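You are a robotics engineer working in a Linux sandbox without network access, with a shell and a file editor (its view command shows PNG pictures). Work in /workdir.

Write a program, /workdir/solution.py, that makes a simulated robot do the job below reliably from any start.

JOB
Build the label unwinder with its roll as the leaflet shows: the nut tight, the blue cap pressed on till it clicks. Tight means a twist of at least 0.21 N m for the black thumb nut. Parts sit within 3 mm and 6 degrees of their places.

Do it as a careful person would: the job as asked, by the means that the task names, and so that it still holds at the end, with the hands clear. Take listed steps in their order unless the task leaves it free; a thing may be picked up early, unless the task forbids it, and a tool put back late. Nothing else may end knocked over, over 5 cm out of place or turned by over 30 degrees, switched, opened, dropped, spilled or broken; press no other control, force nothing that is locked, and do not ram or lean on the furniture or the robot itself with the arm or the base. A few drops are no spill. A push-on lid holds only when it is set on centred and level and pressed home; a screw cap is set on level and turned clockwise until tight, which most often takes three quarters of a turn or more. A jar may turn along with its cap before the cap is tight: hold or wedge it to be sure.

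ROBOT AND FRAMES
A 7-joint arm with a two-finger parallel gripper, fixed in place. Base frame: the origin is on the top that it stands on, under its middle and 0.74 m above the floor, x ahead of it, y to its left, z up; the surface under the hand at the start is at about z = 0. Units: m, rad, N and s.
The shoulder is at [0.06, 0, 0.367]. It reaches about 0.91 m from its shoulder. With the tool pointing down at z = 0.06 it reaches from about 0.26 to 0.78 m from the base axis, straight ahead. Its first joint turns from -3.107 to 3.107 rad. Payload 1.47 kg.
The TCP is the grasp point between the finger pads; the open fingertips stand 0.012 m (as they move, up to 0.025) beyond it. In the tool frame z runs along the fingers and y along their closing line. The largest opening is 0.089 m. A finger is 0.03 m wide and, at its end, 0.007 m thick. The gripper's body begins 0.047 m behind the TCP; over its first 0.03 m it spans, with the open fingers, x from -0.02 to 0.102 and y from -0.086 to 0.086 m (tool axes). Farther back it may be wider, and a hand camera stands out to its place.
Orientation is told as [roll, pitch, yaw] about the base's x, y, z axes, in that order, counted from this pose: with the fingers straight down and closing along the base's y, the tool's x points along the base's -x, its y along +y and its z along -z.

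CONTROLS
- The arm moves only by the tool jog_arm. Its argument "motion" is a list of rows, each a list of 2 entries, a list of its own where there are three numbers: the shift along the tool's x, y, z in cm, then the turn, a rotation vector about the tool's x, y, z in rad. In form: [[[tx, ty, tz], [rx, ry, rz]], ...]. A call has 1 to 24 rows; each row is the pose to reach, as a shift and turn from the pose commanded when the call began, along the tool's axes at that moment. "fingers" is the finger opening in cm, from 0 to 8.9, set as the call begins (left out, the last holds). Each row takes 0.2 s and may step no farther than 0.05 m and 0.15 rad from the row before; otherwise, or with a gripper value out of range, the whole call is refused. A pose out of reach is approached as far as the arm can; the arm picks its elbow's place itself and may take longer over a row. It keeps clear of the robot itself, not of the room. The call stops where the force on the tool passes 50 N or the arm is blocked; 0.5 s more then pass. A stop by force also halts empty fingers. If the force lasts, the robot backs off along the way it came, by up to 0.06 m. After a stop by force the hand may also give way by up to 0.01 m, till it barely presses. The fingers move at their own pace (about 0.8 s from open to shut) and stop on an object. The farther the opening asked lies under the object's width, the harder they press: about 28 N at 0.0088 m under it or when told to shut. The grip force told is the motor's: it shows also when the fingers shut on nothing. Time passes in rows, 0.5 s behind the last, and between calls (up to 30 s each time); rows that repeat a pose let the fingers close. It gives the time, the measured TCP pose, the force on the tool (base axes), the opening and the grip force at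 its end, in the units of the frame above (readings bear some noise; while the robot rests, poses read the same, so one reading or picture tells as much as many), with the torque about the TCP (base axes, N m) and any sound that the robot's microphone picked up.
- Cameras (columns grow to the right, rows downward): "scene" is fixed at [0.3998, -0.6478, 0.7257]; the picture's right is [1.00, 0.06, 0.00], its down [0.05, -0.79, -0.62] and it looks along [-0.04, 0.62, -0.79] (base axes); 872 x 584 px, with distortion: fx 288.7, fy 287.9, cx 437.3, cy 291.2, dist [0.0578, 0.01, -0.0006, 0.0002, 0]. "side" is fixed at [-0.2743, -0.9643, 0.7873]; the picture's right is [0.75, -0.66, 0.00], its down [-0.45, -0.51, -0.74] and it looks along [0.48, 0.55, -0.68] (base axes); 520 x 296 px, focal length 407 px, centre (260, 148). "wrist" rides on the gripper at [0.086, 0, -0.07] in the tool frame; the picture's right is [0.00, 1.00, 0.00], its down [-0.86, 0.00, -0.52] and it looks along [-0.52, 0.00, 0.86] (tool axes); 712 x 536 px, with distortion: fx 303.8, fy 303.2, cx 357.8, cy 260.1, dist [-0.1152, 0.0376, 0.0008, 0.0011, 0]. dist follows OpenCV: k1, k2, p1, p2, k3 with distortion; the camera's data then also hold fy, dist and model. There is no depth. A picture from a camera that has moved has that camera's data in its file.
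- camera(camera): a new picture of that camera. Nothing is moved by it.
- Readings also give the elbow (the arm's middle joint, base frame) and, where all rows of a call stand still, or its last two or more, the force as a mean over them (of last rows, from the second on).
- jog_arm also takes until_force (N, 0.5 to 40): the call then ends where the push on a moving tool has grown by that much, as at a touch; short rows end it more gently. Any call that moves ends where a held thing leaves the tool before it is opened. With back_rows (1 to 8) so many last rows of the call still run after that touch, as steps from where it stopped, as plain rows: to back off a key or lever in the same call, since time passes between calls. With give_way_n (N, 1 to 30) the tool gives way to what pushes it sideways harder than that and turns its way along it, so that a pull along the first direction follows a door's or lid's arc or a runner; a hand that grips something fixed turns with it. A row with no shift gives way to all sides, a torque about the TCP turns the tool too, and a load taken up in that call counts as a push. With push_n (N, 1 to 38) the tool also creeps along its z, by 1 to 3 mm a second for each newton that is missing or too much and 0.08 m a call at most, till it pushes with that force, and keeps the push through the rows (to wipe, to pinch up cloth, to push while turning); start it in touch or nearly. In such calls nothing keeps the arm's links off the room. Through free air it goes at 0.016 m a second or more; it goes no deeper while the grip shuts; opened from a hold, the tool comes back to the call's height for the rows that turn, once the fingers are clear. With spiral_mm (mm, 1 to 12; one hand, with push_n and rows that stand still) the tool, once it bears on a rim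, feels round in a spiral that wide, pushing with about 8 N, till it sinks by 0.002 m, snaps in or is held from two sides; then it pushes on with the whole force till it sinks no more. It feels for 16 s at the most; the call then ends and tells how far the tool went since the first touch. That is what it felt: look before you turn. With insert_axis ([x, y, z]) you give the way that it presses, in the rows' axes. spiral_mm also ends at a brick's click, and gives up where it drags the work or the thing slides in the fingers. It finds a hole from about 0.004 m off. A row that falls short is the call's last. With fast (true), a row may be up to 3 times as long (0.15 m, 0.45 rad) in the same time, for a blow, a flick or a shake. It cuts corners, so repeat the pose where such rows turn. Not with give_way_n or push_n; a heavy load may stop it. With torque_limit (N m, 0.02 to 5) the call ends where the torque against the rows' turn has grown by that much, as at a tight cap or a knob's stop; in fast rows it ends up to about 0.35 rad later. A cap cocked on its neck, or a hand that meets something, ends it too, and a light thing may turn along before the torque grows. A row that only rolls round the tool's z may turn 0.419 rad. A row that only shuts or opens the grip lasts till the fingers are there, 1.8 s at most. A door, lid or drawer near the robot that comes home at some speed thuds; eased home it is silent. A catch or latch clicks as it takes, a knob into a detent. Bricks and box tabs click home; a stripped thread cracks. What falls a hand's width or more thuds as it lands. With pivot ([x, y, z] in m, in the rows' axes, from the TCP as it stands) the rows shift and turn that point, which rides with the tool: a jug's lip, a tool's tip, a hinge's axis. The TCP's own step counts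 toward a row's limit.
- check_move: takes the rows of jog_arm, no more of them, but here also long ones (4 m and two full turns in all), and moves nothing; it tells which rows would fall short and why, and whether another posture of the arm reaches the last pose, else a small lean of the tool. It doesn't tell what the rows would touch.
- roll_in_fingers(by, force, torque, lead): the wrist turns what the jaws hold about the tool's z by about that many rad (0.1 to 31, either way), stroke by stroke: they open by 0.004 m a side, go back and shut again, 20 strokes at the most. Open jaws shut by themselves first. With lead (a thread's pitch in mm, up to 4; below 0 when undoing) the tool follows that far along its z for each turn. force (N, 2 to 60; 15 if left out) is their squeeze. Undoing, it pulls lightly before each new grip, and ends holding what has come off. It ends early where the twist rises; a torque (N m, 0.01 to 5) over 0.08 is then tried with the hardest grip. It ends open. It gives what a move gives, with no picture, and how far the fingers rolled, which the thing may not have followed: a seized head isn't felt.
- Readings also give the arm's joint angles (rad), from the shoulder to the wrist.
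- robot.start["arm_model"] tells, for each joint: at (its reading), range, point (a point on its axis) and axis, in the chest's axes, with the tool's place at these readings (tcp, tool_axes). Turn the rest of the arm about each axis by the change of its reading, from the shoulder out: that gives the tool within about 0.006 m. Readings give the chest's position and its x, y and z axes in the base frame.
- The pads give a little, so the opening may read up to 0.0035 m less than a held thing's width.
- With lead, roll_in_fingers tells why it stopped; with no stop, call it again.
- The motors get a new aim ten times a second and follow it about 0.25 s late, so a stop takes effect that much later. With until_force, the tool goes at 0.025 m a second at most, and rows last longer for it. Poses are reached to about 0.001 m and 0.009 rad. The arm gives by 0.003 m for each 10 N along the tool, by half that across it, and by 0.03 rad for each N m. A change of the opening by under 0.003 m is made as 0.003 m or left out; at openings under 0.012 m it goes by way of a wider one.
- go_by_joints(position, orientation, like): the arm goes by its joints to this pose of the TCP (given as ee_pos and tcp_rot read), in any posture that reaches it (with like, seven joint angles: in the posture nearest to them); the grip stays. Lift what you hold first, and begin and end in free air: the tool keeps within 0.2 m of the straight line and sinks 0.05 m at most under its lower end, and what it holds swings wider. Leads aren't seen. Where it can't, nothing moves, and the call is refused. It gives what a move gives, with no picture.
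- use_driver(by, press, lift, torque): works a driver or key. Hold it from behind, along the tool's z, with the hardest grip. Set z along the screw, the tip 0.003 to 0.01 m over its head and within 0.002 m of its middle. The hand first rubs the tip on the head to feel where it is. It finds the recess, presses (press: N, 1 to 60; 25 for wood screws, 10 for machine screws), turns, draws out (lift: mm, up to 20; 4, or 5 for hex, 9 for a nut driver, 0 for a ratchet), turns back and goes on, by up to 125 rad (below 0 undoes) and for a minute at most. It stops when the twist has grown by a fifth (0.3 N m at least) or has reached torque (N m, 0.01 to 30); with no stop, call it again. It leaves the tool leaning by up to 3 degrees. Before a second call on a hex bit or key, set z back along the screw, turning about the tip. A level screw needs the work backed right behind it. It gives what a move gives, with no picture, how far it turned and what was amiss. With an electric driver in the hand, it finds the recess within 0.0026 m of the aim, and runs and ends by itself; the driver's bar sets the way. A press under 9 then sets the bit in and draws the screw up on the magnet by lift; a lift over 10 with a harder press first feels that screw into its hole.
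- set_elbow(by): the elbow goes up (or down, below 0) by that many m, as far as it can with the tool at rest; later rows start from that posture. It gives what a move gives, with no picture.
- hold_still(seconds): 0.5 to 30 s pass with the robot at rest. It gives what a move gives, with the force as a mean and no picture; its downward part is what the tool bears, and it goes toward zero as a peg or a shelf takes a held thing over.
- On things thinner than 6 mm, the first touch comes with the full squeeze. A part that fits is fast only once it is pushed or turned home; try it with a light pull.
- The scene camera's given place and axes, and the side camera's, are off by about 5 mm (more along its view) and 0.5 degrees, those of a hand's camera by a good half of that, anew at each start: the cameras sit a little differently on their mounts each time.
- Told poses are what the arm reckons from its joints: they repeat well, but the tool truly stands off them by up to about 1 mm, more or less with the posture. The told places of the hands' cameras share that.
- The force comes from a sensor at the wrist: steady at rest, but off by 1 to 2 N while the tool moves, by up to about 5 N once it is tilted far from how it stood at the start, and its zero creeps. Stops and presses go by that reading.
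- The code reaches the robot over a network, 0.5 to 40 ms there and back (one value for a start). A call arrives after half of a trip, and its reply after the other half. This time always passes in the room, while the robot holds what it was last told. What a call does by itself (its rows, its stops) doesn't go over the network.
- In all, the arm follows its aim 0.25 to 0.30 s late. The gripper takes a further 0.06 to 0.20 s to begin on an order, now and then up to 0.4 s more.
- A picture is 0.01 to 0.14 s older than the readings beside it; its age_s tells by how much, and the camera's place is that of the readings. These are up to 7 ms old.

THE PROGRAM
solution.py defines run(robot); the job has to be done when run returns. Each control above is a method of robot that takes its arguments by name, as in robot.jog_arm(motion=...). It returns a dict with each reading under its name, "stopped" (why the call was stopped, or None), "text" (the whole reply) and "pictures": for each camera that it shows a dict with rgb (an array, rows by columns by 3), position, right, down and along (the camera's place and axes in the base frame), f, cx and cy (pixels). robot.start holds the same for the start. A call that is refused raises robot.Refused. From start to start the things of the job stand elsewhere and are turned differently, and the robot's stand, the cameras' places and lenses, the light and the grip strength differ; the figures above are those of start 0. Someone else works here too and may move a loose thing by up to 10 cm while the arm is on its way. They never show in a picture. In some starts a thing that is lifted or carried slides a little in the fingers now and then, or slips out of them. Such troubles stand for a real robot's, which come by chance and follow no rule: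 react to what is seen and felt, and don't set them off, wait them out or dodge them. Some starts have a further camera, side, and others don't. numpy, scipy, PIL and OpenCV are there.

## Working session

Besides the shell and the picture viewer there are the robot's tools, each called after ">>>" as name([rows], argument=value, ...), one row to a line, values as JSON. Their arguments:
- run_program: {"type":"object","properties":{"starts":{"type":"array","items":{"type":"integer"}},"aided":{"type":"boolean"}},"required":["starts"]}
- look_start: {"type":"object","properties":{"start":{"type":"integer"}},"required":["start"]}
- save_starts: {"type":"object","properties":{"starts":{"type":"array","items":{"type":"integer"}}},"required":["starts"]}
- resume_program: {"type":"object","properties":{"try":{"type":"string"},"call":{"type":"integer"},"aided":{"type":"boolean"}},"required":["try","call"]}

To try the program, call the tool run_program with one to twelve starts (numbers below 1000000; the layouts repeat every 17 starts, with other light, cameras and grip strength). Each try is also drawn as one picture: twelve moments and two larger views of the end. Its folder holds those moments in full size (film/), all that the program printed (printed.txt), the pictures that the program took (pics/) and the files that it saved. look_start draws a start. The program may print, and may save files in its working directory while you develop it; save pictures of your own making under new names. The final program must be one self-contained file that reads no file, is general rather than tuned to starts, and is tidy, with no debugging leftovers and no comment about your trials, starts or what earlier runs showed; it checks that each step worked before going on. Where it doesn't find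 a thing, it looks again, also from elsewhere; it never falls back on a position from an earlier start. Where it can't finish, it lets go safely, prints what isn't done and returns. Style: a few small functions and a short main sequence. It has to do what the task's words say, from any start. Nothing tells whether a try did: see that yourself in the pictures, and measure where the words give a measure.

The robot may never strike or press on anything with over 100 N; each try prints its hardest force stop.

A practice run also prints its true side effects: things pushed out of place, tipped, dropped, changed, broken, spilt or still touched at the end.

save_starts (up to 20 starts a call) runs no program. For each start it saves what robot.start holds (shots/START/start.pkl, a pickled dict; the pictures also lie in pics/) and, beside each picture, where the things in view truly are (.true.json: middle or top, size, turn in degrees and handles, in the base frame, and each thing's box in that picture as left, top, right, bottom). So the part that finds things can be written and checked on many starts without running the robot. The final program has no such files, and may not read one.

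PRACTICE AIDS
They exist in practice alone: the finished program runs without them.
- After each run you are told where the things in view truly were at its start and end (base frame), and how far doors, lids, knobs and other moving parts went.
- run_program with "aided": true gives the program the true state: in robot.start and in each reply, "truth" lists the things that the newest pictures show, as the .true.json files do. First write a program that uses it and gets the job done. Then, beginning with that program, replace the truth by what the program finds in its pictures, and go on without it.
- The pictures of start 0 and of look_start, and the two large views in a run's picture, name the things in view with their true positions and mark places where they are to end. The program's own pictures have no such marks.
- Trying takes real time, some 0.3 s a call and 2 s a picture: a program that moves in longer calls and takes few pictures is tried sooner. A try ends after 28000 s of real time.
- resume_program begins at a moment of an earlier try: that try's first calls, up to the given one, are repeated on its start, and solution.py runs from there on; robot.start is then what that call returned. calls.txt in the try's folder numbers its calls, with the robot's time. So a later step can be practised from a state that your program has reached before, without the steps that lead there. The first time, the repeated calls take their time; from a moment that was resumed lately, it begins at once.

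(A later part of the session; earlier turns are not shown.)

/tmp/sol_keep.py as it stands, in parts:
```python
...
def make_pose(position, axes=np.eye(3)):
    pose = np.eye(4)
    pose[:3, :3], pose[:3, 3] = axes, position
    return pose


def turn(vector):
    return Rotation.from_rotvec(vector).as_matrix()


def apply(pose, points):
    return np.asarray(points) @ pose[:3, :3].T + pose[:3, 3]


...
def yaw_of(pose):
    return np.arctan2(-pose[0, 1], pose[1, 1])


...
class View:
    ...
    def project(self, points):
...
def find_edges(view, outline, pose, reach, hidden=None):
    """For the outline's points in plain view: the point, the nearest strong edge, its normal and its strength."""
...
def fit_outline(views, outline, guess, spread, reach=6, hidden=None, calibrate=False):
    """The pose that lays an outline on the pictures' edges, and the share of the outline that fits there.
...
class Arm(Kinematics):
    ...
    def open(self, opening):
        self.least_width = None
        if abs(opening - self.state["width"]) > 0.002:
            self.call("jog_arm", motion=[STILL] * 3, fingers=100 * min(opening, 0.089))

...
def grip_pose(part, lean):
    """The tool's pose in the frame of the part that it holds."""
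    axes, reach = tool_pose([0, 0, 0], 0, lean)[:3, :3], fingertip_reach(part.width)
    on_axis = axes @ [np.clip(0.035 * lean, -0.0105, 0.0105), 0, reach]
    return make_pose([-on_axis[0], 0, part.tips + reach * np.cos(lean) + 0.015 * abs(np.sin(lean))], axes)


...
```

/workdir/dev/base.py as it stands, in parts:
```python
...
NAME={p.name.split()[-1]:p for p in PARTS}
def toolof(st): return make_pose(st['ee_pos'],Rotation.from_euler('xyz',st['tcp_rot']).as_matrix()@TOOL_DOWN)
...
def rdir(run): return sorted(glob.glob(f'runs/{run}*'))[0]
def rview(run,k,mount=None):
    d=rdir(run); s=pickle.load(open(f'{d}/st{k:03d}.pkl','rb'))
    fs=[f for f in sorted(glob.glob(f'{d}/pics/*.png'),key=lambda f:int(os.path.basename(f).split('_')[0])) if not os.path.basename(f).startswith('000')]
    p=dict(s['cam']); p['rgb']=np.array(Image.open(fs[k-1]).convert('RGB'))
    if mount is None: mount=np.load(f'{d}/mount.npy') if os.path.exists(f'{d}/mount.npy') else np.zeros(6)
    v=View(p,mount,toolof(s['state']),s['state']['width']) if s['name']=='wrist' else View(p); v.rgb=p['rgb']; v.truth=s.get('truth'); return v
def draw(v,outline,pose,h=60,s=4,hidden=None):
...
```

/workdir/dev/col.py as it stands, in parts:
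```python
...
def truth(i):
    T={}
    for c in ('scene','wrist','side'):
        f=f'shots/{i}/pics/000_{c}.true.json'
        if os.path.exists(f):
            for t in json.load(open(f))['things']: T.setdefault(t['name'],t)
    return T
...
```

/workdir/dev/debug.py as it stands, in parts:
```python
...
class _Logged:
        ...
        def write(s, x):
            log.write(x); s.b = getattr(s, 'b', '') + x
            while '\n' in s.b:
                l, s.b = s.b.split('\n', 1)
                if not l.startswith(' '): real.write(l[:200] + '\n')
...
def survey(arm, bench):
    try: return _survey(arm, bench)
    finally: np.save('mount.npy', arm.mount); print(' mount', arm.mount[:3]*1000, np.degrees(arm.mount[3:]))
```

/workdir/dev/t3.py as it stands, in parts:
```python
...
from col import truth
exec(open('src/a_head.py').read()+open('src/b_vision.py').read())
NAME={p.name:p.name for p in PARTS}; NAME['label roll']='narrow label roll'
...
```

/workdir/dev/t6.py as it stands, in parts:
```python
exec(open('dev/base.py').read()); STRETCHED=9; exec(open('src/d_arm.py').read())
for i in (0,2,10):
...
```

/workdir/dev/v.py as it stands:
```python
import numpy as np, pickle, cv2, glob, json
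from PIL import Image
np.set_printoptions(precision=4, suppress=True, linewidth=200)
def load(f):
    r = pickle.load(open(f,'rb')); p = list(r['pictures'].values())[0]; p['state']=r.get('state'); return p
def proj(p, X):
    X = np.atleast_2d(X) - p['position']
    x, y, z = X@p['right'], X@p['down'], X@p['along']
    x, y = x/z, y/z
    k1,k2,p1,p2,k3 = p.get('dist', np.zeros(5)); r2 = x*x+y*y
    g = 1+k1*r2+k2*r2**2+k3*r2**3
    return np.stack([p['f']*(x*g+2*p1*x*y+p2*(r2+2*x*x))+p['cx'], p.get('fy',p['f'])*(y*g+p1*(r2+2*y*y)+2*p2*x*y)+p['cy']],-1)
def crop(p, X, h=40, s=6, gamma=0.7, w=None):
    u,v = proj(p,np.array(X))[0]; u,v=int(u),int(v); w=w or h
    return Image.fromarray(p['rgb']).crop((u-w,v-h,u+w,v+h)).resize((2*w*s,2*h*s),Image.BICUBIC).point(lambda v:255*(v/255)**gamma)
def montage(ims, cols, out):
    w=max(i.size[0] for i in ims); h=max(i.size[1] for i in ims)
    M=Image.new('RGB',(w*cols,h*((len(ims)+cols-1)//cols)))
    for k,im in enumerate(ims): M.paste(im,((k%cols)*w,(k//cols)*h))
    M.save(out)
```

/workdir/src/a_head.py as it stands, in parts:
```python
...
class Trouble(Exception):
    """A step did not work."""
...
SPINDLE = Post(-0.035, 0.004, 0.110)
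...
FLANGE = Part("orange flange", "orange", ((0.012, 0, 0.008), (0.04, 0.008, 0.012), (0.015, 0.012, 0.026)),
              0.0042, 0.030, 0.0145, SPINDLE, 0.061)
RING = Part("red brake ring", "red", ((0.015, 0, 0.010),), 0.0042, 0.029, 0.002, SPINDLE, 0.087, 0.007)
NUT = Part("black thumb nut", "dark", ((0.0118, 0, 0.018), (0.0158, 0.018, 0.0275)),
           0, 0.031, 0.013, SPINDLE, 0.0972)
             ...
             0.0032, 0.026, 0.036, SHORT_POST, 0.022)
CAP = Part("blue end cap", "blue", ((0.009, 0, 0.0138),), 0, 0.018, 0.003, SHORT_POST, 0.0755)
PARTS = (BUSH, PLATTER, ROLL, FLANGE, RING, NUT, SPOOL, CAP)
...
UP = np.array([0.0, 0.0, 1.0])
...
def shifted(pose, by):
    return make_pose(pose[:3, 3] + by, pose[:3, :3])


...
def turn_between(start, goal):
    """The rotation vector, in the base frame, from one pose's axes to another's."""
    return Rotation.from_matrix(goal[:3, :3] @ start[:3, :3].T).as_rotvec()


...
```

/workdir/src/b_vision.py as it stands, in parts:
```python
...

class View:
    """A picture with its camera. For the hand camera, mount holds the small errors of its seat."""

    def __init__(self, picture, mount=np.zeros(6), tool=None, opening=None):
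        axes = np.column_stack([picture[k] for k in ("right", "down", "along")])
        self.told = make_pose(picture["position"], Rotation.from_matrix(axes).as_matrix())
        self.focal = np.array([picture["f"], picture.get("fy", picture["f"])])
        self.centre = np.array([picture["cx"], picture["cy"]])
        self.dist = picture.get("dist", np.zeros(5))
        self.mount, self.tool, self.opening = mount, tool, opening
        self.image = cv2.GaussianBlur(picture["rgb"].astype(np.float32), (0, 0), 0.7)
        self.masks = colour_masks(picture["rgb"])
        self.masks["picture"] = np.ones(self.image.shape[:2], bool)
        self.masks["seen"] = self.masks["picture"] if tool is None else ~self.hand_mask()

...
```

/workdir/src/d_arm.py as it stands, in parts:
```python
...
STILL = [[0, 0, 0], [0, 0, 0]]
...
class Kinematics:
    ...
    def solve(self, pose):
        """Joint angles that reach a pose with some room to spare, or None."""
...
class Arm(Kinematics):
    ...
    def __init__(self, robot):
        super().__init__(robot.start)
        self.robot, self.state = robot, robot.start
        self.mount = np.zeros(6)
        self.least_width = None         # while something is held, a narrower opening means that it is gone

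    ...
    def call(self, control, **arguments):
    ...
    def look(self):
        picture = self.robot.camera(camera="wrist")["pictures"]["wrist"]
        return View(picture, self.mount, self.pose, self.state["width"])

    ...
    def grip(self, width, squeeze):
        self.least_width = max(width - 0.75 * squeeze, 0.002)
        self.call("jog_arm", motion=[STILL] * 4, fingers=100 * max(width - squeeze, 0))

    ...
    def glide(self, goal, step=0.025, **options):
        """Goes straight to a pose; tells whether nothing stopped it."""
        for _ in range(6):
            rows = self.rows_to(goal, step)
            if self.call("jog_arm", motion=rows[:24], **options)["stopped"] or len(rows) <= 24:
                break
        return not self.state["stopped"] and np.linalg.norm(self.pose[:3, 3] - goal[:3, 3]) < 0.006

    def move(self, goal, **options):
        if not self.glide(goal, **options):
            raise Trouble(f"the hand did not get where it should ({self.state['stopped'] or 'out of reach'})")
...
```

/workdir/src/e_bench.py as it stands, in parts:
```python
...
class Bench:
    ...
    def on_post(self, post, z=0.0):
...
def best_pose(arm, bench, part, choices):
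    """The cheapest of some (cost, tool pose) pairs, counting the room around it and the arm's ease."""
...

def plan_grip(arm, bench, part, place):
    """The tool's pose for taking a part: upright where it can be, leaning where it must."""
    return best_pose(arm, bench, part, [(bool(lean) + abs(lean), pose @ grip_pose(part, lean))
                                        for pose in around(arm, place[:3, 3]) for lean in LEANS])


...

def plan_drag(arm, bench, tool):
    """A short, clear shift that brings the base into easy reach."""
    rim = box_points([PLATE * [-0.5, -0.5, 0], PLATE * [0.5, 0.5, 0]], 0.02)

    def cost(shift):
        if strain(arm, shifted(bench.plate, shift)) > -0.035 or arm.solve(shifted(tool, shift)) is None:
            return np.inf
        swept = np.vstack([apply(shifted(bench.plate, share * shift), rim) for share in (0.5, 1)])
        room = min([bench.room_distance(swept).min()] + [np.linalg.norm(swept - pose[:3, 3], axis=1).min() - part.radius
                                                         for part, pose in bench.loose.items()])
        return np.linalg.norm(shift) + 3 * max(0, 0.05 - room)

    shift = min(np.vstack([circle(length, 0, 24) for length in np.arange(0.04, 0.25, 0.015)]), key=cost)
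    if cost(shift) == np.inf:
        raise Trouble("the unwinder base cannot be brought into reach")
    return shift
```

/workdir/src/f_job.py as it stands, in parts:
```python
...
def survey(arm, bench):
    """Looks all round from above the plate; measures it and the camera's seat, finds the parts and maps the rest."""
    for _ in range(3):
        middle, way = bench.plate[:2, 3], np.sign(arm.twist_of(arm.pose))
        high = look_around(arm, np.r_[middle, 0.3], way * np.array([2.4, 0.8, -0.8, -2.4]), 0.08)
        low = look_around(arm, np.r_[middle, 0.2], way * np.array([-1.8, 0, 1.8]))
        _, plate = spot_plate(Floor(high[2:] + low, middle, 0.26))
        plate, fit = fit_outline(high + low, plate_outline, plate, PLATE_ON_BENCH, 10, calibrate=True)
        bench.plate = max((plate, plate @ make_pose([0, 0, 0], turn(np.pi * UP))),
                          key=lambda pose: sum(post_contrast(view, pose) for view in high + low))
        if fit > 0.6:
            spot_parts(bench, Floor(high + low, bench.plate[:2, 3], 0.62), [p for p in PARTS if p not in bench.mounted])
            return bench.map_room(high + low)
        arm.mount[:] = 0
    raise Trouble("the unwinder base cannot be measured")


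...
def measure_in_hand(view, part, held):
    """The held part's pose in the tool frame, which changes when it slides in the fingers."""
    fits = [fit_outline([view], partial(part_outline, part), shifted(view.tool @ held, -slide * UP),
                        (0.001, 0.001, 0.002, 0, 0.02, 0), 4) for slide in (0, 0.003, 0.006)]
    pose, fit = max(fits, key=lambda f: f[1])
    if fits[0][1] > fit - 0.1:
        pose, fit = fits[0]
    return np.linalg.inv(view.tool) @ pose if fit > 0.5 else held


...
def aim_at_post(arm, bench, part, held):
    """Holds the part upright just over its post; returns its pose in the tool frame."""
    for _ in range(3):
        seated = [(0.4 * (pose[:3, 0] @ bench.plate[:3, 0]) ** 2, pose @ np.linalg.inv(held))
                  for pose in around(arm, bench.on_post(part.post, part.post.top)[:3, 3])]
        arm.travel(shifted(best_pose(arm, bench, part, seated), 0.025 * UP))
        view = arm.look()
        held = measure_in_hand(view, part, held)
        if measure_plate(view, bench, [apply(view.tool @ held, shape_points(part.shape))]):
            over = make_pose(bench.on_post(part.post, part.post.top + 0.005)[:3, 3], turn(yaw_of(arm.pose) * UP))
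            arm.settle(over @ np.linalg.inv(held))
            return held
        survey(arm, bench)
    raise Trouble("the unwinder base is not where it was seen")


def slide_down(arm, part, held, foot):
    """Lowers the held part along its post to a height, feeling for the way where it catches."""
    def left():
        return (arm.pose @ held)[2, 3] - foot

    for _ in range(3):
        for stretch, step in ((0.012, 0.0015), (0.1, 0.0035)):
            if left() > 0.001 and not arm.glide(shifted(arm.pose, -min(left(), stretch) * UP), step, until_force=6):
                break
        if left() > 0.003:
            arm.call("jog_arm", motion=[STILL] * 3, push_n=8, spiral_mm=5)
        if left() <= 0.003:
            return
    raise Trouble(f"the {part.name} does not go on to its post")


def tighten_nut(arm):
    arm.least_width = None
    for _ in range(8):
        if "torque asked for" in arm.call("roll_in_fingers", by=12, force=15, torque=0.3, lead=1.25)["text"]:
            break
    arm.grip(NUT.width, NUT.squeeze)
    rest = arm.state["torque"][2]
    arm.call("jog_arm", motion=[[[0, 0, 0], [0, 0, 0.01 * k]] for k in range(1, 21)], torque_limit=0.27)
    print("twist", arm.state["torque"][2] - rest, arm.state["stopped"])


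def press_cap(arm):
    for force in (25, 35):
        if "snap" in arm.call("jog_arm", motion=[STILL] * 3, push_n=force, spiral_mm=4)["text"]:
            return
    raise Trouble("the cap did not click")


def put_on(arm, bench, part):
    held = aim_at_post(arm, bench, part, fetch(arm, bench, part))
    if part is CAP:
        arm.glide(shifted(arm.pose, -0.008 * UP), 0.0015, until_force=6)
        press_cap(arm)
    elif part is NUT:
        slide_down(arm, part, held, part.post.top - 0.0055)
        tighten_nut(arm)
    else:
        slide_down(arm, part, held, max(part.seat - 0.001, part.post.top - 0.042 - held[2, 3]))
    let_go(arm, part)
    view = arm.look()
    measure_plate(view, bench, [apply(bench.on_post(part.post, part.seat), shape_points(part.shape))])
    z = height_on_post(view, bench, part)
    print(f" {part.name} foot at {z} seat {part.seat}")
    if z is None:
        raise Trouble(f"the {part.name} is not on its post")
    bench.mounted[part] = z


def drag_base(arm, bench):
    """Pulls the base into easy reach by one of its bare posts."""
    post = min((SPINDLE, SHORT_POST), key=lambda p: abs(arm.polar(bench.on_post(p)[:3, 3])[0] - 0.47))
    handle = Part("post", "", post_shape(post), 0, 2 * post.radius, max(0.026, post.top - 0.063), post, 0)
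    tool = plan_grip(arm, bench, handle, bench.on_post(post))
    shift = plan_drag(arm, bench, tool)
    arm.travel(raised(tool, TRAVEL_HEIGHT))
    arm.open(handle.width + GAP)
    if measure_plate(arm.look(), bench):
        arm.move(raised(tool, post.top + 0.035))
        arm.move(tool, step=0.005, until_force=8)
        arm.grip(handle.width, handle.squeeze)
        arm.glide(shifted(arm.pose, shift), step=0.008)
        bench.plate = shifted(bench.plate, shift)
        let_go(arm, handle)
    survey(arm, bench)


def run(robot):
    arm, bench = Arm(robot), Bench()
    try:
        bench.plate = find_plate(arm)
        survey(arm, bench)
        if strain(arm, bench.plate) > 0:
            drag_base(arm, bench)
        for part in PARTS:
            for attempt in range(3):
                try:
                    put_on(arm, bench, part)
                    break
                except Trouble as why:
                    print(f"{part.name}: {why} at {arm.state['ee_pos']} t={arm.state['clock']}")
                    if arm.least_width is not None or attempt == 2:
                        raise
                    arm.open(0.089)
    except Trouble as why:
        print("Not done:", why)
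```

```bash
cd /workdir; cp /tmp/sol_keep.py solution.py; ./lg 010_start3 0 56 | grep -v spot_part | cut -c1-190
```

```text
 spot_plate 0.88 [402.9 141.8 0. ] yaw 0.0 
 #1 go_by {} t=2.7 p=[0.3304,0.2646,0.3346] r=[0.0,0.002,-0.134] F=[-0.1,-0.1,-0.1] w=0.0888 g=0.0 
 #2 go_by {} t=3.9 p=[0.4309,0.2169,0.3001] r=[-0.003,0.002,-0.213] F=[0.0,-0.3,-0.3] w=0.0888 g=0.0 
 #3 pic 1 wrist
 #4 go_by {} t=6.5 p=[0.4773,0.1123,0.3004] r=[-0.002,-0.002,-2.077] F=[0.1,0.0,-0.3] w=0.0888 g=0.0 
 #5 pic 2 wrist
 #6 go_by {} t=9.1 p=[0.371,0.0687,0.3004] r=[0.002,0.004,2.558] F=[0.2,-0.2,-0.1] w=0.0888 g=0.1 
 #7 pic 3 wrist
 #8 go_by {} t=11.6 p=[0.3298,0.1761,0.3] r=[-0.003,0.002,1.318] F=[0.1,-0.4,-0.2] w=0.0888 g=0.0 
 #9 pic 4 wrist
 #10 go_by {} t=13.1 p=[0.4035,0.1416,0.1999] r=[0.003,0.0,1.731] F=[0.2,-0.1,-0.1] w=0.0888 g=0.2 
 #11 pic 5 wrist
 #12 go_by {} t=15.9 p=[0.4034,0.1419,0.1999] r=[0.0,-0.002,-2.751] F=[0.3,-0.3,-0.2] w=0.0888 g=0.1 
 #13 pic 6 wrist
 #14 go_by {} t=18.7 p=[0.403,0.1421,0.1998] r=[0.0,0.002,-0.951] F=[0.1,-0.4,-0.3] w=0.0888 g=0.1 
 #15 pic 7 wrist
 spot_plate 0.94 [397.9 139.8 0. ] yaw 0.0 
 fit plate [397.7 139.4 0. ] yaw -0.1 d=[-0.2 -0.4 0. ] q=0.91 
 mount [ 0.0184 1.6498 -0.8406] [ 0.0507 0.2598 -0.0184]
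 #16 go_by {} t=24.2 p=[0.5756,0.1888,0.1996] r=[0.002,-0.001,-2.791] F=[-0.1,-0.3,-0.2] w=0.0888 g=0.0 
 #17 {m: 3,fingers: 4.0} t=25.9 p=[0.5756,0.1886,0.2002] r=[0.002,-0.001,-2.791] F=[-0.2,-0.3,-0.3] w=0.04 g=0.1 
 #18 pic 8 wrist
 fit green bush [578. 189.2 0. ] yaw 0.0 d=[0.2 1.8 0. ] q=0.99 
 #19 {m: 6} t=27.8 p=[0.5782,0.1895,0.0621] r=[-0.002,0.001,-2.791] F=[0.0,-0.6,-0.3] w=0.04 g=0.0 
 #20 pic 9 wrist
 fit green bush [577.4 188.7 0. ] yaw 0.0 d=[0.4 0.5 0. ] q=0.93 
 #21 {m: 1} t=28.6 p=[0.5769,0.1882,0.0613] r=[-0.004,0.001,-2.791] F=[0.0,-0.1,-0.3] w=0.04 g=0.1 
 #22 {m: 1} t=29.4 p=[0.5781,0.1885,0.0627] r=[0.005,0.0,-2.792] F=[0.2,-0.3,-0.2] w=0.04 g=0.2 
 #23 {m: 1} t=30.1 p=[0.5769,0.1886,0.0616] r=[0.005,0.0,-2.791] F=[-0.2,-0.3,-0.2] w=0.04 g=0.1 
 #24 {m: 7,until_force: 8} t=32.1 p=[0.578,0.1892,0.0275] r=[-0.003,0.002,-2.791] F=[-0.2,-0.3,-0.3] w=0.04 g=0.1 
 #25 {m: 4,fingers: 1.4000} t=33.8 p=[0.5776,0.1891,0.0276] r=[-0.003,0.002,-2.791] F=[0.1,-0.3,-0.2] w=0.0236 g=24.8 
 #26 {m: 2} t=34.8 p=[0.5773,0.189,0.0394] r=[-0.003,0.002,-2.791] F=[-0.2,-0.3,-0.3] w=0.0236 g=25.6 
 #27 {m: 7} t=36.8 p=[0.578,0.1888,0.1999] r=[-0.005,0.0,-2.791] F=[-0.3,-0.4,-0.3] w=0.0236 g=24.9 
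 #28 go_by {} t=38.9 p=[0.4328,0.1396,0.2005] r=[-0.003,0.007,-1.587] F=[0.0,-0.3,-0.3] w=0.0236 g=25.1 
 #29 {m: 2} t=39.8 p=[0.4329,0.1396,0.1623] r=[-0.005,-0.004,-1.578] F=[0.0,-0.2,-0.3] w=0.0236 g=25.1 
 #30 pic 10 wrist
 fit green bush [430.6 140.9 134.5] tilt 1.0 yaw -90.4 d=[-2.2 1.8 -0.2] q=0.98 
 fit green bush [430.6 140.9 134.4] tilt 1.1 yaw -90.4 d=[-2.2 1.8 2.7] q=0.98 
 fit green bush [430.6 140.7 134.3] tilt 1.1 yaw -90.4 d=[-2.2 1.6 5.6] q=0.98 
 fit plate [397.4 139.1 0. ] yaw 179.9 d=[-0.3 -0.3 0. ] q=1.00 
 #31 {m: 2} t=40.9 p=[0.4344,0.1371,0.1428] r=[0.0,0.014,-1.58] F=[-0.2,-0.2,-0.3] w=0.0236 g=25.3 
 #32 {m: 9,until_force: 6} t=43.2 p=[0.435,0.1367,0.1303] r=[0.0,0.014,-1.578] F=[0.0,-0.3,-0.2] w=0.0236 g=25.4 
 #33 {m: 18,until_force: 6} t=45.0 p=[0.4348,0.137,0.1159] r=[0.0,0.014,-1.578] F=[-0.5,-0.8,0.8] w=0.0236 g=25.0 stopped in row 6: the force on the tool changed by as much as was asked; the
 #34 {m: 3,push_n: 8,spiral_mm: 5} t=53.8 p=[0.435,0.1362,0.0629] r=[-0.002,0.022,-1.58] F=[-0.5,-0.6,0.7] w=0.0236 g=24.5 stopped in row 3: it sank and bears again,or is held from two sides
 #35 {m: 3,fingers: 4.0} t=55.3 p=[0.435,0.1362,0.0629] r=[0.0,0.022,-1.58] F=[-0.2,-0.3,0.0] w=0.04 g=0.1 
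 #36 {m: 6} t=57.1 p=[0.435,0.1349,0.2005] r=[0.002,0.025,-1.579] F=[0.1,-0.2,0.2] w=0.04 g=0.1 
 #37 pic 11 wrist
 fit plate [398. 139.6 0. ] yaw 180.0 d=[0.6 0.5 0. ] q=1.00 
 fit green bush [432.9 139.4 13.7] yaw 180.0 d=[-0. -0.1 -0.3] q=0.85 
 green bush foot at 0.0136 seat 0.014
 #38 go_by {} t=59.4 p=[0.5881,0.0412,0.2003] r=[-0.002,-0.002,-3.061] F=[0.0,0.0,-0.1] w=0.04 g=0.2 
 #39 pic 12 wrist
 fit grey platter [584.7 43.7 0. ] yaw 0.0 d=[1. 0.3 0. ] q=1.00 
 #40 {m: 5} t=61.0 p=[0.5852,0.0435,0.0768] r=[-0.002,0.003,-3.068] F=[-0.1,-0.2,-0.1] w=0.04 g=0.1 
 #41 pic 13 wrist
 fit grey platter [583.8 43.6 0. ] yaw 0.0 d=[0.2 0.9 0. ] q=0.96 
 #42 {m: 1} t=62.0 p=[0.5837,0.0435,0.0766] r=[0.007,0.004,-3.06] F=[0.3,0.0,0.1] w=0.04 g=0.0 
 #43 {m: 8,until_force: 8} t=64.1 p=[0.5836,0.0435,0.0382] r=[-0.002,-0.003,-3.059] F=[-0.2,0.0,0.1] w=0.04 g=0.1 
 #44 {m: 4,fingers: 1.4000} t=65.9 p=[0.5833,0.0445,0.038] r=[-0.002,-0.003,-3.059] F=[-0.3,-0.2,0.1] w=0.0244 g=26.3 
 #45 {m: 3} t=67.0 p=[0.5824,0.0443,0.0502] r=[-0.002,-0.005,-3.059] F=[-0.2,-0.1,-0.9] w=0.0244 g=26.5 
 #46 {m: 6} t=68.8 p=[0.583,0.0436,0.1999] r=[-0.002,-0.005,-3.059] F=[-0.4,-0.2,-0.8] w=0.0244 g=26.1 
 #47 go_by {} t=70.9 p=[0.4327,0.1395,0.1995] r=[-0.007,-0.005,-1.581] F=[-0.2,-0.2,-0.5] w=0.0244 g=26.7 
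 #48 {m: 2} t=71.9 p=[0.4335,0.1389,0.1733] r=[0.002,-0.004,-1.583] F=[-0.3,-0.2,-0.4] w=0.0244 g=26.9 
 #49 pic 14 wrist
 fit grey platter [431.5 141.4 135.7] tilt 0.3 yaw -90.7 d=[-2.1 2.1 0.4] q=0.98 
 fit grey platter [431.5 141.4 135.7] tilt 0.3 yaw -90.7 d=[-2.1 2.1 3.4] q=0.98 
 fit grey platter [433.4 138. 125.9] tilt 1.1 yaw -90.7 d=[-0.1 -1.3 -3.4] q=0.38 
 fit plate [397.7 139.2 0. ] yaw 180.0 d=[-0.3 -0.4 0. ] q=1.00 
 #50 {m: 3} t=73.1 p=[0.4346,0.1361,0.1528] r=[-0.002,0.005,-1.583] F=[-0.3,-0.2,-0.4] w=0.0244 g=27.2 
 #51 {m: 1} t=73.9 p=[0.4344,0.1372,0.1523] r=[0.0,-0.003,-1.583] F=[-0.4,-0.1,-0.4] w=0.0244 g=26.6 
 #52 {m: 1} t=74.7 p=[0.4358,0.1362,0.152] r=[0.0,-0.003,-1.583] F=[-0.3,-0.1,-0.5] w=0.0244 g=27.1 
 #53 {m: 9,until_force: 6} t=77.0 p=[0.4355,0.1356,0.1408] r=[0.0,-0.003,-1.583] F=[-0.7,-0.7,-0.3] w=0.0244 g=27.5 
 #54 {m: 21,until_force: 6} t=78.8 p=[0.4352,0.1358,0.1266] r=[0.0,-0.003,-1.583] F=[-0.6,-0.6,0.3] w=0.0244 g=26.7 stopped in row 6: the force on the tool changed by as much as was asked; t
 #55 {m: 3,push_n: 8,spiral_mm: 5} t=87.2 p=[0.4351,0.1352,0.0639] r=[0.007,-0.005,-1.585] F=[-0.4,-0.2,0.7] w=0.0244 g=26.8 stopped in row 3: it sank and bears again,or is held from two sid
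 #56 {m: 3,fingers: 4.0} t=88.8 p=[0.4351,0.1352,0.0639] r=[0.007,-0.005,-1.585] F=[-0.1,-0.3,-0.1] w=0.0404 g=0.0 
```

```bash
cd /workdir; cat > dev/t8.py <<'E'
exec(open('dev/base.py').read())
for run in ('010_start3','010_start2','010_start0'):
  for k in (1,2,3,4,5,6,7,10,14,18):
    s=pickle.load(open(f'{rdir(run)}/st{k:03d}.pkl','rb')); T=toolof(s['state']); c=s['cam']
    C=make_pose(c['position'],Rotation.from_matrix(np.column_stack([c[x] for x in('right','down','along')])).as_matrix()); M=np.linalg.inv(T)@C
    print(run,k,round(yaw_of(T),2),(M[:3,3]*1000).round(2),np.degrees(Rotation.from_matrix(M[:3,:3]).as_euler('xyz')).round(2))
E
python3 dev/t8.py
```

```text
010_start3 1 -0.21 [ 87.72   0.29 -69.73] [-31.07  -0.06  89.91]
010_start3 2 -2.08 [ 85.8   -1.25 -69.67] [-31.16  -0.05  89.91]
010_start3 3 2.56 [ 84.84   0.26 -69.46] [-31.25   0.03  89.86]
010_start3 4 1.32 [ 86.54   1.23 -69.63] [-31.14   0.12  89.98]
010_start3 5 1.73 [ 86.02   1.34 -69.5 ] [-31.14   0.14  89.93]
010_start3 6 -2.75 [ 85.1   -0.59 -69.87] [-31.22  -0.06  89.98]
010_start3 7 -0.95 [ 86.98  -1.18 -69.53] [-31.07  -0.07  89.95]
010_start3 10 -1.58 [ 86.42  -1.37 -69.74] [-31.13  -0.17  89.97]
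010_start3 14 -1.58 [ 86.51  -1.42 -69.85] [-31.13  -0.16  89.94]
010_start3 18 -1.85 [ 85.92  -1.15 -69.8 ] [-31.13  -0.11  89.95]
010_start2 1 1.1 [ 86.99   0.86 -69.7 ] [-31.12  -0.04  89.92]
010_start2 2 2.4 [ 85.51   1.22 -69.77] [-31.12  -0.    89.93]
010_start2 3 -2.25 [ 84.86  -0.76 -69.53] [-31.13  -0.    89.98]
010_start2 4 -0.41 [ 87.1   -1.12 -69.65] [-31.15  -0.04  89.92]
010_start2 5 -1.14 [ 86.41  -1.34 -69.56] [-31.14   0.05  90.04]
010_start2 6 -2.94 [ 84.84   0.33 -69.87] [-31.1    0.08  90.01]
010_start2 7 1.55 [ 86.76   1.4  -69.8 ] [-31.09  -0.08  90.03]
010_start2 10 2.39 [ 85.63   1.01 -69.81] [-31.13  -0.04  89.94]
010_start2 14 2.4 [ 85.37   1.12 -70.  ] [-31.07  -0.06  89.96]
010_start2 18 2.39 [ 85.73   1.1  -70.08] [-31.14   0.03  89.97]
010_start0 1 -0.29 [ 86.43  -1.39 -69.7 ] [-31.17   0.03  89.87]
010_start0 2 1.06 [ 87.47  -0.1  -70.08] [-31.04  -0.04  89.97]
010_start0 3 2.68 [ 86.35   1.04 -69.47] [-31.12  -0.02  89.96]
010_start0 4 -1.79 [ 85.23  -0.2  -69.97] [-31.17  -0.01  89.93]
010_start0 5 -2.5 [ 85.     0.86 -69.7 ] [-31.16  -0.08  89.96]
010_start0 6 1.99 [ 87.02   0.78 -69.85] [-31.06  -0.01  89.96]
010_start0 7 0.18 [ 86.86  -0.64 -69.8 ] [-31.17  -0.04  89.93]
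010_start0 10 2.92 [ 85.74   1.4  -69.97] [-31.08   0.01  89.93]
010_start0 14 2.92 [ 86.01   0.92 -69.88] [-31.19   0.07  90.  ]
010_start0 18 2.92 [ 85.97   0.9  -69.64] [-31.16   0.05  89.95]
```

```bash
cd /workdir; cat > dev/t9.py <<'E'
exec(open('dev/base.py').read())
from col import truth
for run,i in (('010_start3',3),('010_start2',2),('010_start0',0),('010_start1',1)):
  T=truth(i)['unwinder base']
  for rigid in (0,1):
    mount=np.zeros(6); vs=[rview(run,k,mount) for k in range(1,8)]
    if rigid:
        seat=np.linalg.inv(vs[0].tool)@vs[0].told
        for v in vs: v.told=v.tool@seat
    g=make_pose([*T['centre'][:2],0],turn(np.radians(T['yaw'])*UP))
    P,q=fit_outline(vs,plate_outline,g,PLATE_ON_BENCH,10,calibrate=True)
    E=[];D=[]
    for v in vs:
        pts,px,n,gr=find_edges(v,plate_outline,P,2); E.append(((v.project(apply(P,pts))-px)*n).sum(1))
        D.append((fit_outline([v],plate_outline,P,PLATE_ON_BENCH,3)[0]-P)[:2,3]*1000)
    S=np.linalg.inv(vs[0].tool)@vs[0].pose
    print(run,rigid,((P-g)[:2,3]*1000).round(1),round(q,2),np.median(np.abs(np.concatenate(E))).round(2),np.std(D,0).round(2),(S[:3,3]*1000).round(1),end=' | ')
    if i!=1:
        L=open(rdir(run)+'/log.txt').read().split('\n')
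        for j,l in enumerate(L):
            if ' pic ' in l and ' tilt 0.0' not in L[j+1] and 'fit_outline' in L[j+1] and 'plate ' not in L[j+1]:
                v=rview(run,int(l.split()[2]),mount); part=NAME[L[j+1].split('[')[0].split()[-1]]
                if rigid: v.told=v.tool@seat
                H=np.linalg.inv(grip_pose(part,0)); Pp,qq=fit_outline([v],partial(part_outline,part),v.tool@H,(.003,.003,.001,0,0,0),8)
                print(((np.linalg.inv(v.tool)@Pp-H)[:3,3]*1000).round(1).tolist(),end=' ')
    print()
E
python3 dev/t9.py
```

```text
010_start3 0 [-2.3 -0.6] 0.92 0.2 [0.41 0.35] [ 86.7   0.3 -71.3] | [1.9, -2.2, 0.2] [2.7, -2.1, -0.6] [0.7, -1.8, 0.5] [1.5, -1.8, -0.3] [-1.9, -2.2, -1.1] [0.5, -2.1, -0.4] [0.8, -2.4, -0.1] 
010_start3 1 [-0.3 -0.8] 0.91 0.11 [0.44 0.44] [ 86.3   0.2 -70.9] | [2.5, -0.3, 0.3] [3.1, -0.3, -0.4] [1.5, -0.3, 0.6] [2.1, -0.3, -0.2] [-0.9, -0.3, -1.8] [1.2, -0.4, -0.2] [1.4, -0.4, 0.1] 
010_start2 0 [-3.  -0.6] 0.94 0.2 [0.24 0.44] [ 89.4  -0.4 -72.1] | [-0.1, 0.6, -0.3] [1.7, 0.7, -0.9] [1.4, 0.7, -0.4] [-1.6, 0.7, -0.6] [-0.0, 0.9, 0.5] [-0.5, 0.4, 0.2] [-0.4, 1.0, -0.3] [0.2, 1.4, 1.0] 
010_start2 1 [-1.8  0. ] 0.96 0.21 [0.24 0.41] [ 88.7  -0.6 -71.9] | [0.6, 0.2, -0.1] [2.5, 0.1, -0.5] [2.0, 0.1, 0.1] [-1.0, 0.1, -0.4] [0.8, 0.2, 0.9] [0.2, 0.0, 0.2] [0.1, 0.2, -0.1] [0.5, 0.1, 1.2] 
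010_start0 0 [ 0.3 -0.6] 0.98 0.17 [0.21 0.16] [ 85.4  -0.1 -69.1] | [-1.0, 1.7, 0.4] [-1.0, 1.2, -0.4] [-0.2, 1.1, -0.2] [-1.4, 1.4, 4.5] 
010_start0 1 [0.6 0.6] 0.97 0.17 [0.26 0.21] [ 84.4   1.1 -69.5] | [-1.1, 0.1, 0.3] [-1.2, 0.1, -0.4] [-0.4, 0.0, -0.5] [-1.6, 0.0, 4.5] 
010_start1 0 [-1.2  0.9] 0.99 0.12 [0.22 0.2 ] [ 88.9  -1.2 -70. ] | 
010_start1 1 [-0.3 -0.1] 0.99 0.12 [0.19 0.13] [ 86.8  -1.  -70.2] | 
```

```bash
cd /workdir; python3 - <<'E'
s=open('src/b_vision.py').read()
s=s.replace('''class View:
    """A picture with its camera. For the hand camera, mount holds the small errors of its seat."""

    def __init__(self, picture, mount=np.zeros(6), tool=None, opening=None):
        axes = np.column_stack([picture[k] for k in ("right", "down", "along")])
        self.told = make_pose(picture["position"], Rotation.from_matrix(axes).as_matrix())
''','''def camera_pose(picture):
    axes = np.column_stack([picture[k] for k in ("right", "down", "along")])
    return make_pose(picture["position"], Rotation.from_matrix(axes).as_matrix())


class View:
    """A picture with its camera. The hand camera rides on a seat on the tool; mount holds that seat's small errors."""

    def __init__(self, picture, tool=None, opening=None, seat=None, mount=np.zeros(6)):
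        self.told = camera_pose(picture) if tool is None else tool @ seat
''')
open('src/b_vision.py','w').write(s)
s=open('src/d_arm.py').read()
s=s.replace("        self.mount = np.zeros(6)\n","        self.seat = np.linalg.inv(self.pose) @ camera_pose(robot.start[\"pictures\"][\"wrist\"])\n        self.mount = np.zeros(6)\n")
s=s.replace('View(picture, self.mount, self.pose, self.state["width"])','View(picture, self.pose, self.state["width"], self.seat, self.mount)')
s=s.replace('''        for _ in range(3):
            self.move(goal, step=0.01)
            if np.linalg.norm(self.pose[:2, 3] - goal[:2, 3]) < 0.0005:
                break
''','''        for _ in range(3):
            if np.linalg.norm(self.pose[:3, 3] - goal[:3, 3]) > 0.0006 or np.linalg.norm(turn_between(self.pose, goal)) > 0.015:
                self.move(goal, step=0.01)
''')
open('src/d_arm.py','w').write(s)
s=open('src/e_bench.py').read()
s=s.replace('''def plan_drag(arm, bench, tool):''','''def plan_drag(arm, bench):''').replace(" > -0.035 or arm.solve(shifted(tool, shift)) is None:"," > -0.035:")
s=s.replace('''def plan_grip(arm, bench, part, place):
    """The tool's pose for taking a part: upright where it can be, leaning where it must."""
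    return best_pose(arm, bench, part, [(bool(lean) + abs(lean), pose @ grip_pose(part, lean))
''','''def plan_grip(arm, bench, part, place, pull=np.zeros(3)):
    """The tool's pose for taking a part: upright where it can be, leaning where it must, closing along any pull."""
    return best_pose(arm, bench, part, [(bool(lean) + abs(lean) + 4 * (pose[:3, 0] @ pull) ** 2, pose @ grip_pose(part, lean))
''')
open('src/e_bench.py','w').write(s)
s=open('src/f_job.py').read()
s=s.replace('''    tool = plan_grip(arm, bench, handle, bench.on_post(post))
    shift = plan_drag(arm, bench, tool)
''','''    shift = plan_drag(arm, bench)
    tool = plan_grip(arm, bench, handle, bench.on_post(post), shift / np.linalg.norm(shift))
''')
s=s.replace('''(0.001, 0.001, 0.002, 0, 0.02, 0), 4) for slide in (0, 0.003, 0.006)]
    pose, fit = max(fits, key=lambda f: f[1])
    if fits[0][1] > fit - 0.1:
        pose, fit = fits[0]
''','''(0.0007, 0.0004, 0.002, 0, 0.01, 0), 4) for slide in (0, 0.004, 0.008, 0.012)]
    pose, fit = next(f for f in fits if f[1] > max(fit for _, fit in fits) - 0.1)
''')
s=s.replace("part.post.top + 0.005)[:3, 3], turn","part.post.top + 0.018)[:3, 3], turn").replace("seated), 0.025 * UP))","seated), 0.022 * UP))")
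a=s.index('def slide_down'); b=s.index('def press_cap')
s=s[:a]+'''def slide_down(arm, part, held, foot):
    """Lowers the held part along its post to a height, feeling for the way where it catches."""
    def height():
        return (arm.pose @ held)[2, 3]

    def press(down_to, step, force):
        return height() < down_to + 0.001 or arm.glide(shifted(arm.pose, (down_to - height()) * UP), step, until_force=force)

    entered = max(foot, part.post.top - 0.006)
    enough = foot + (0.003 if part is NUT else 0.007)
    if press(entered, 0.0015, 6):
        press(foot, 0.003, 6)
    for _ in range(3):
        if height() > enough:
            press(foot, 0.0025, 9)
        if height() > enough:
            arm.call("jog_arm", motion=[STILL] * 3, push_n=8, spiral_mm=5)
    if height() > max(entered, enough):
        raise Trouble(f"the {part.name} does not go on to its post")


def tighten_nut(arm):
    """Screws the nut down, then measures the twist that it bears."""
    arm.least_width = None
    for _ in range(4):
        if "torque asked for" in arm.call("roll_in_fingers", by=12, force=15, torque=0.27, lead=1.25)["text"]:
            break
    rest, twist = arm.state["torque"][2], 0.0
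    arm.grip(NUT.width, NUT.squeeze)
    for _ in range(16):
        twist = max(twist, arm.call("jog_arm", motion=[[[0, 0, 0], [0, 0, 0.025]]])["torque"][2] - rest)
        if twist > 0.3:
            break
    print(f"The nut bears a twist of {twist:.2f} N m.")


'''+s[b:]
s=s.replace("arm.glide(shifted(arm.pose, -0.008 * UP), 0.0015, until_force=6)","arm.glide(shifted(arm.pose, -0.022 * UP), 0.0015, until_force=6)")
s=s.replace("arm.open(0.089)\n","arm.open(0.089)\n                    if attempt:\n                        raise\n")
open('src/f_job.py','w').write(s)
s=open('src/a_head.py').read()
s=s.replace("SPINDLE, 0.061)","SPINDLE, 0.0617)").replace("0.029, 0.002, SPINDLE, 0.087,","0.030, 0.002, SPINDLE, 0.0877,").replace("SHORT_POST, 0.0755)","SHORT_POST, 0.075)")
open('src/a_head.py','w').write(s)
s=open('dev/base.py').read()
s=s.replace("v=View(p,mount,toolof(s['state']),s['state']['width'])","v=View(p,toolof(s['state']),s['state']['width'],np.load(f'{d}/seat.npy') if os.path.exists(f'{d}/seat.npy') else np.linalg.inv(toolof(s['state']))@camera_pose(p),mount)")
open('dev/base.py','w').write(s)
s=open('dev/debug.py').read()
s=s.replace("finally: np.save('mount.npy', arm.mount);","finally: np.save('mount.npy', arm.mount); np.save('seat.npy', arm.seat);")
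open('dev/debug.py','w').write(s)
E
./mk
```

```text
1097 solution.py
```

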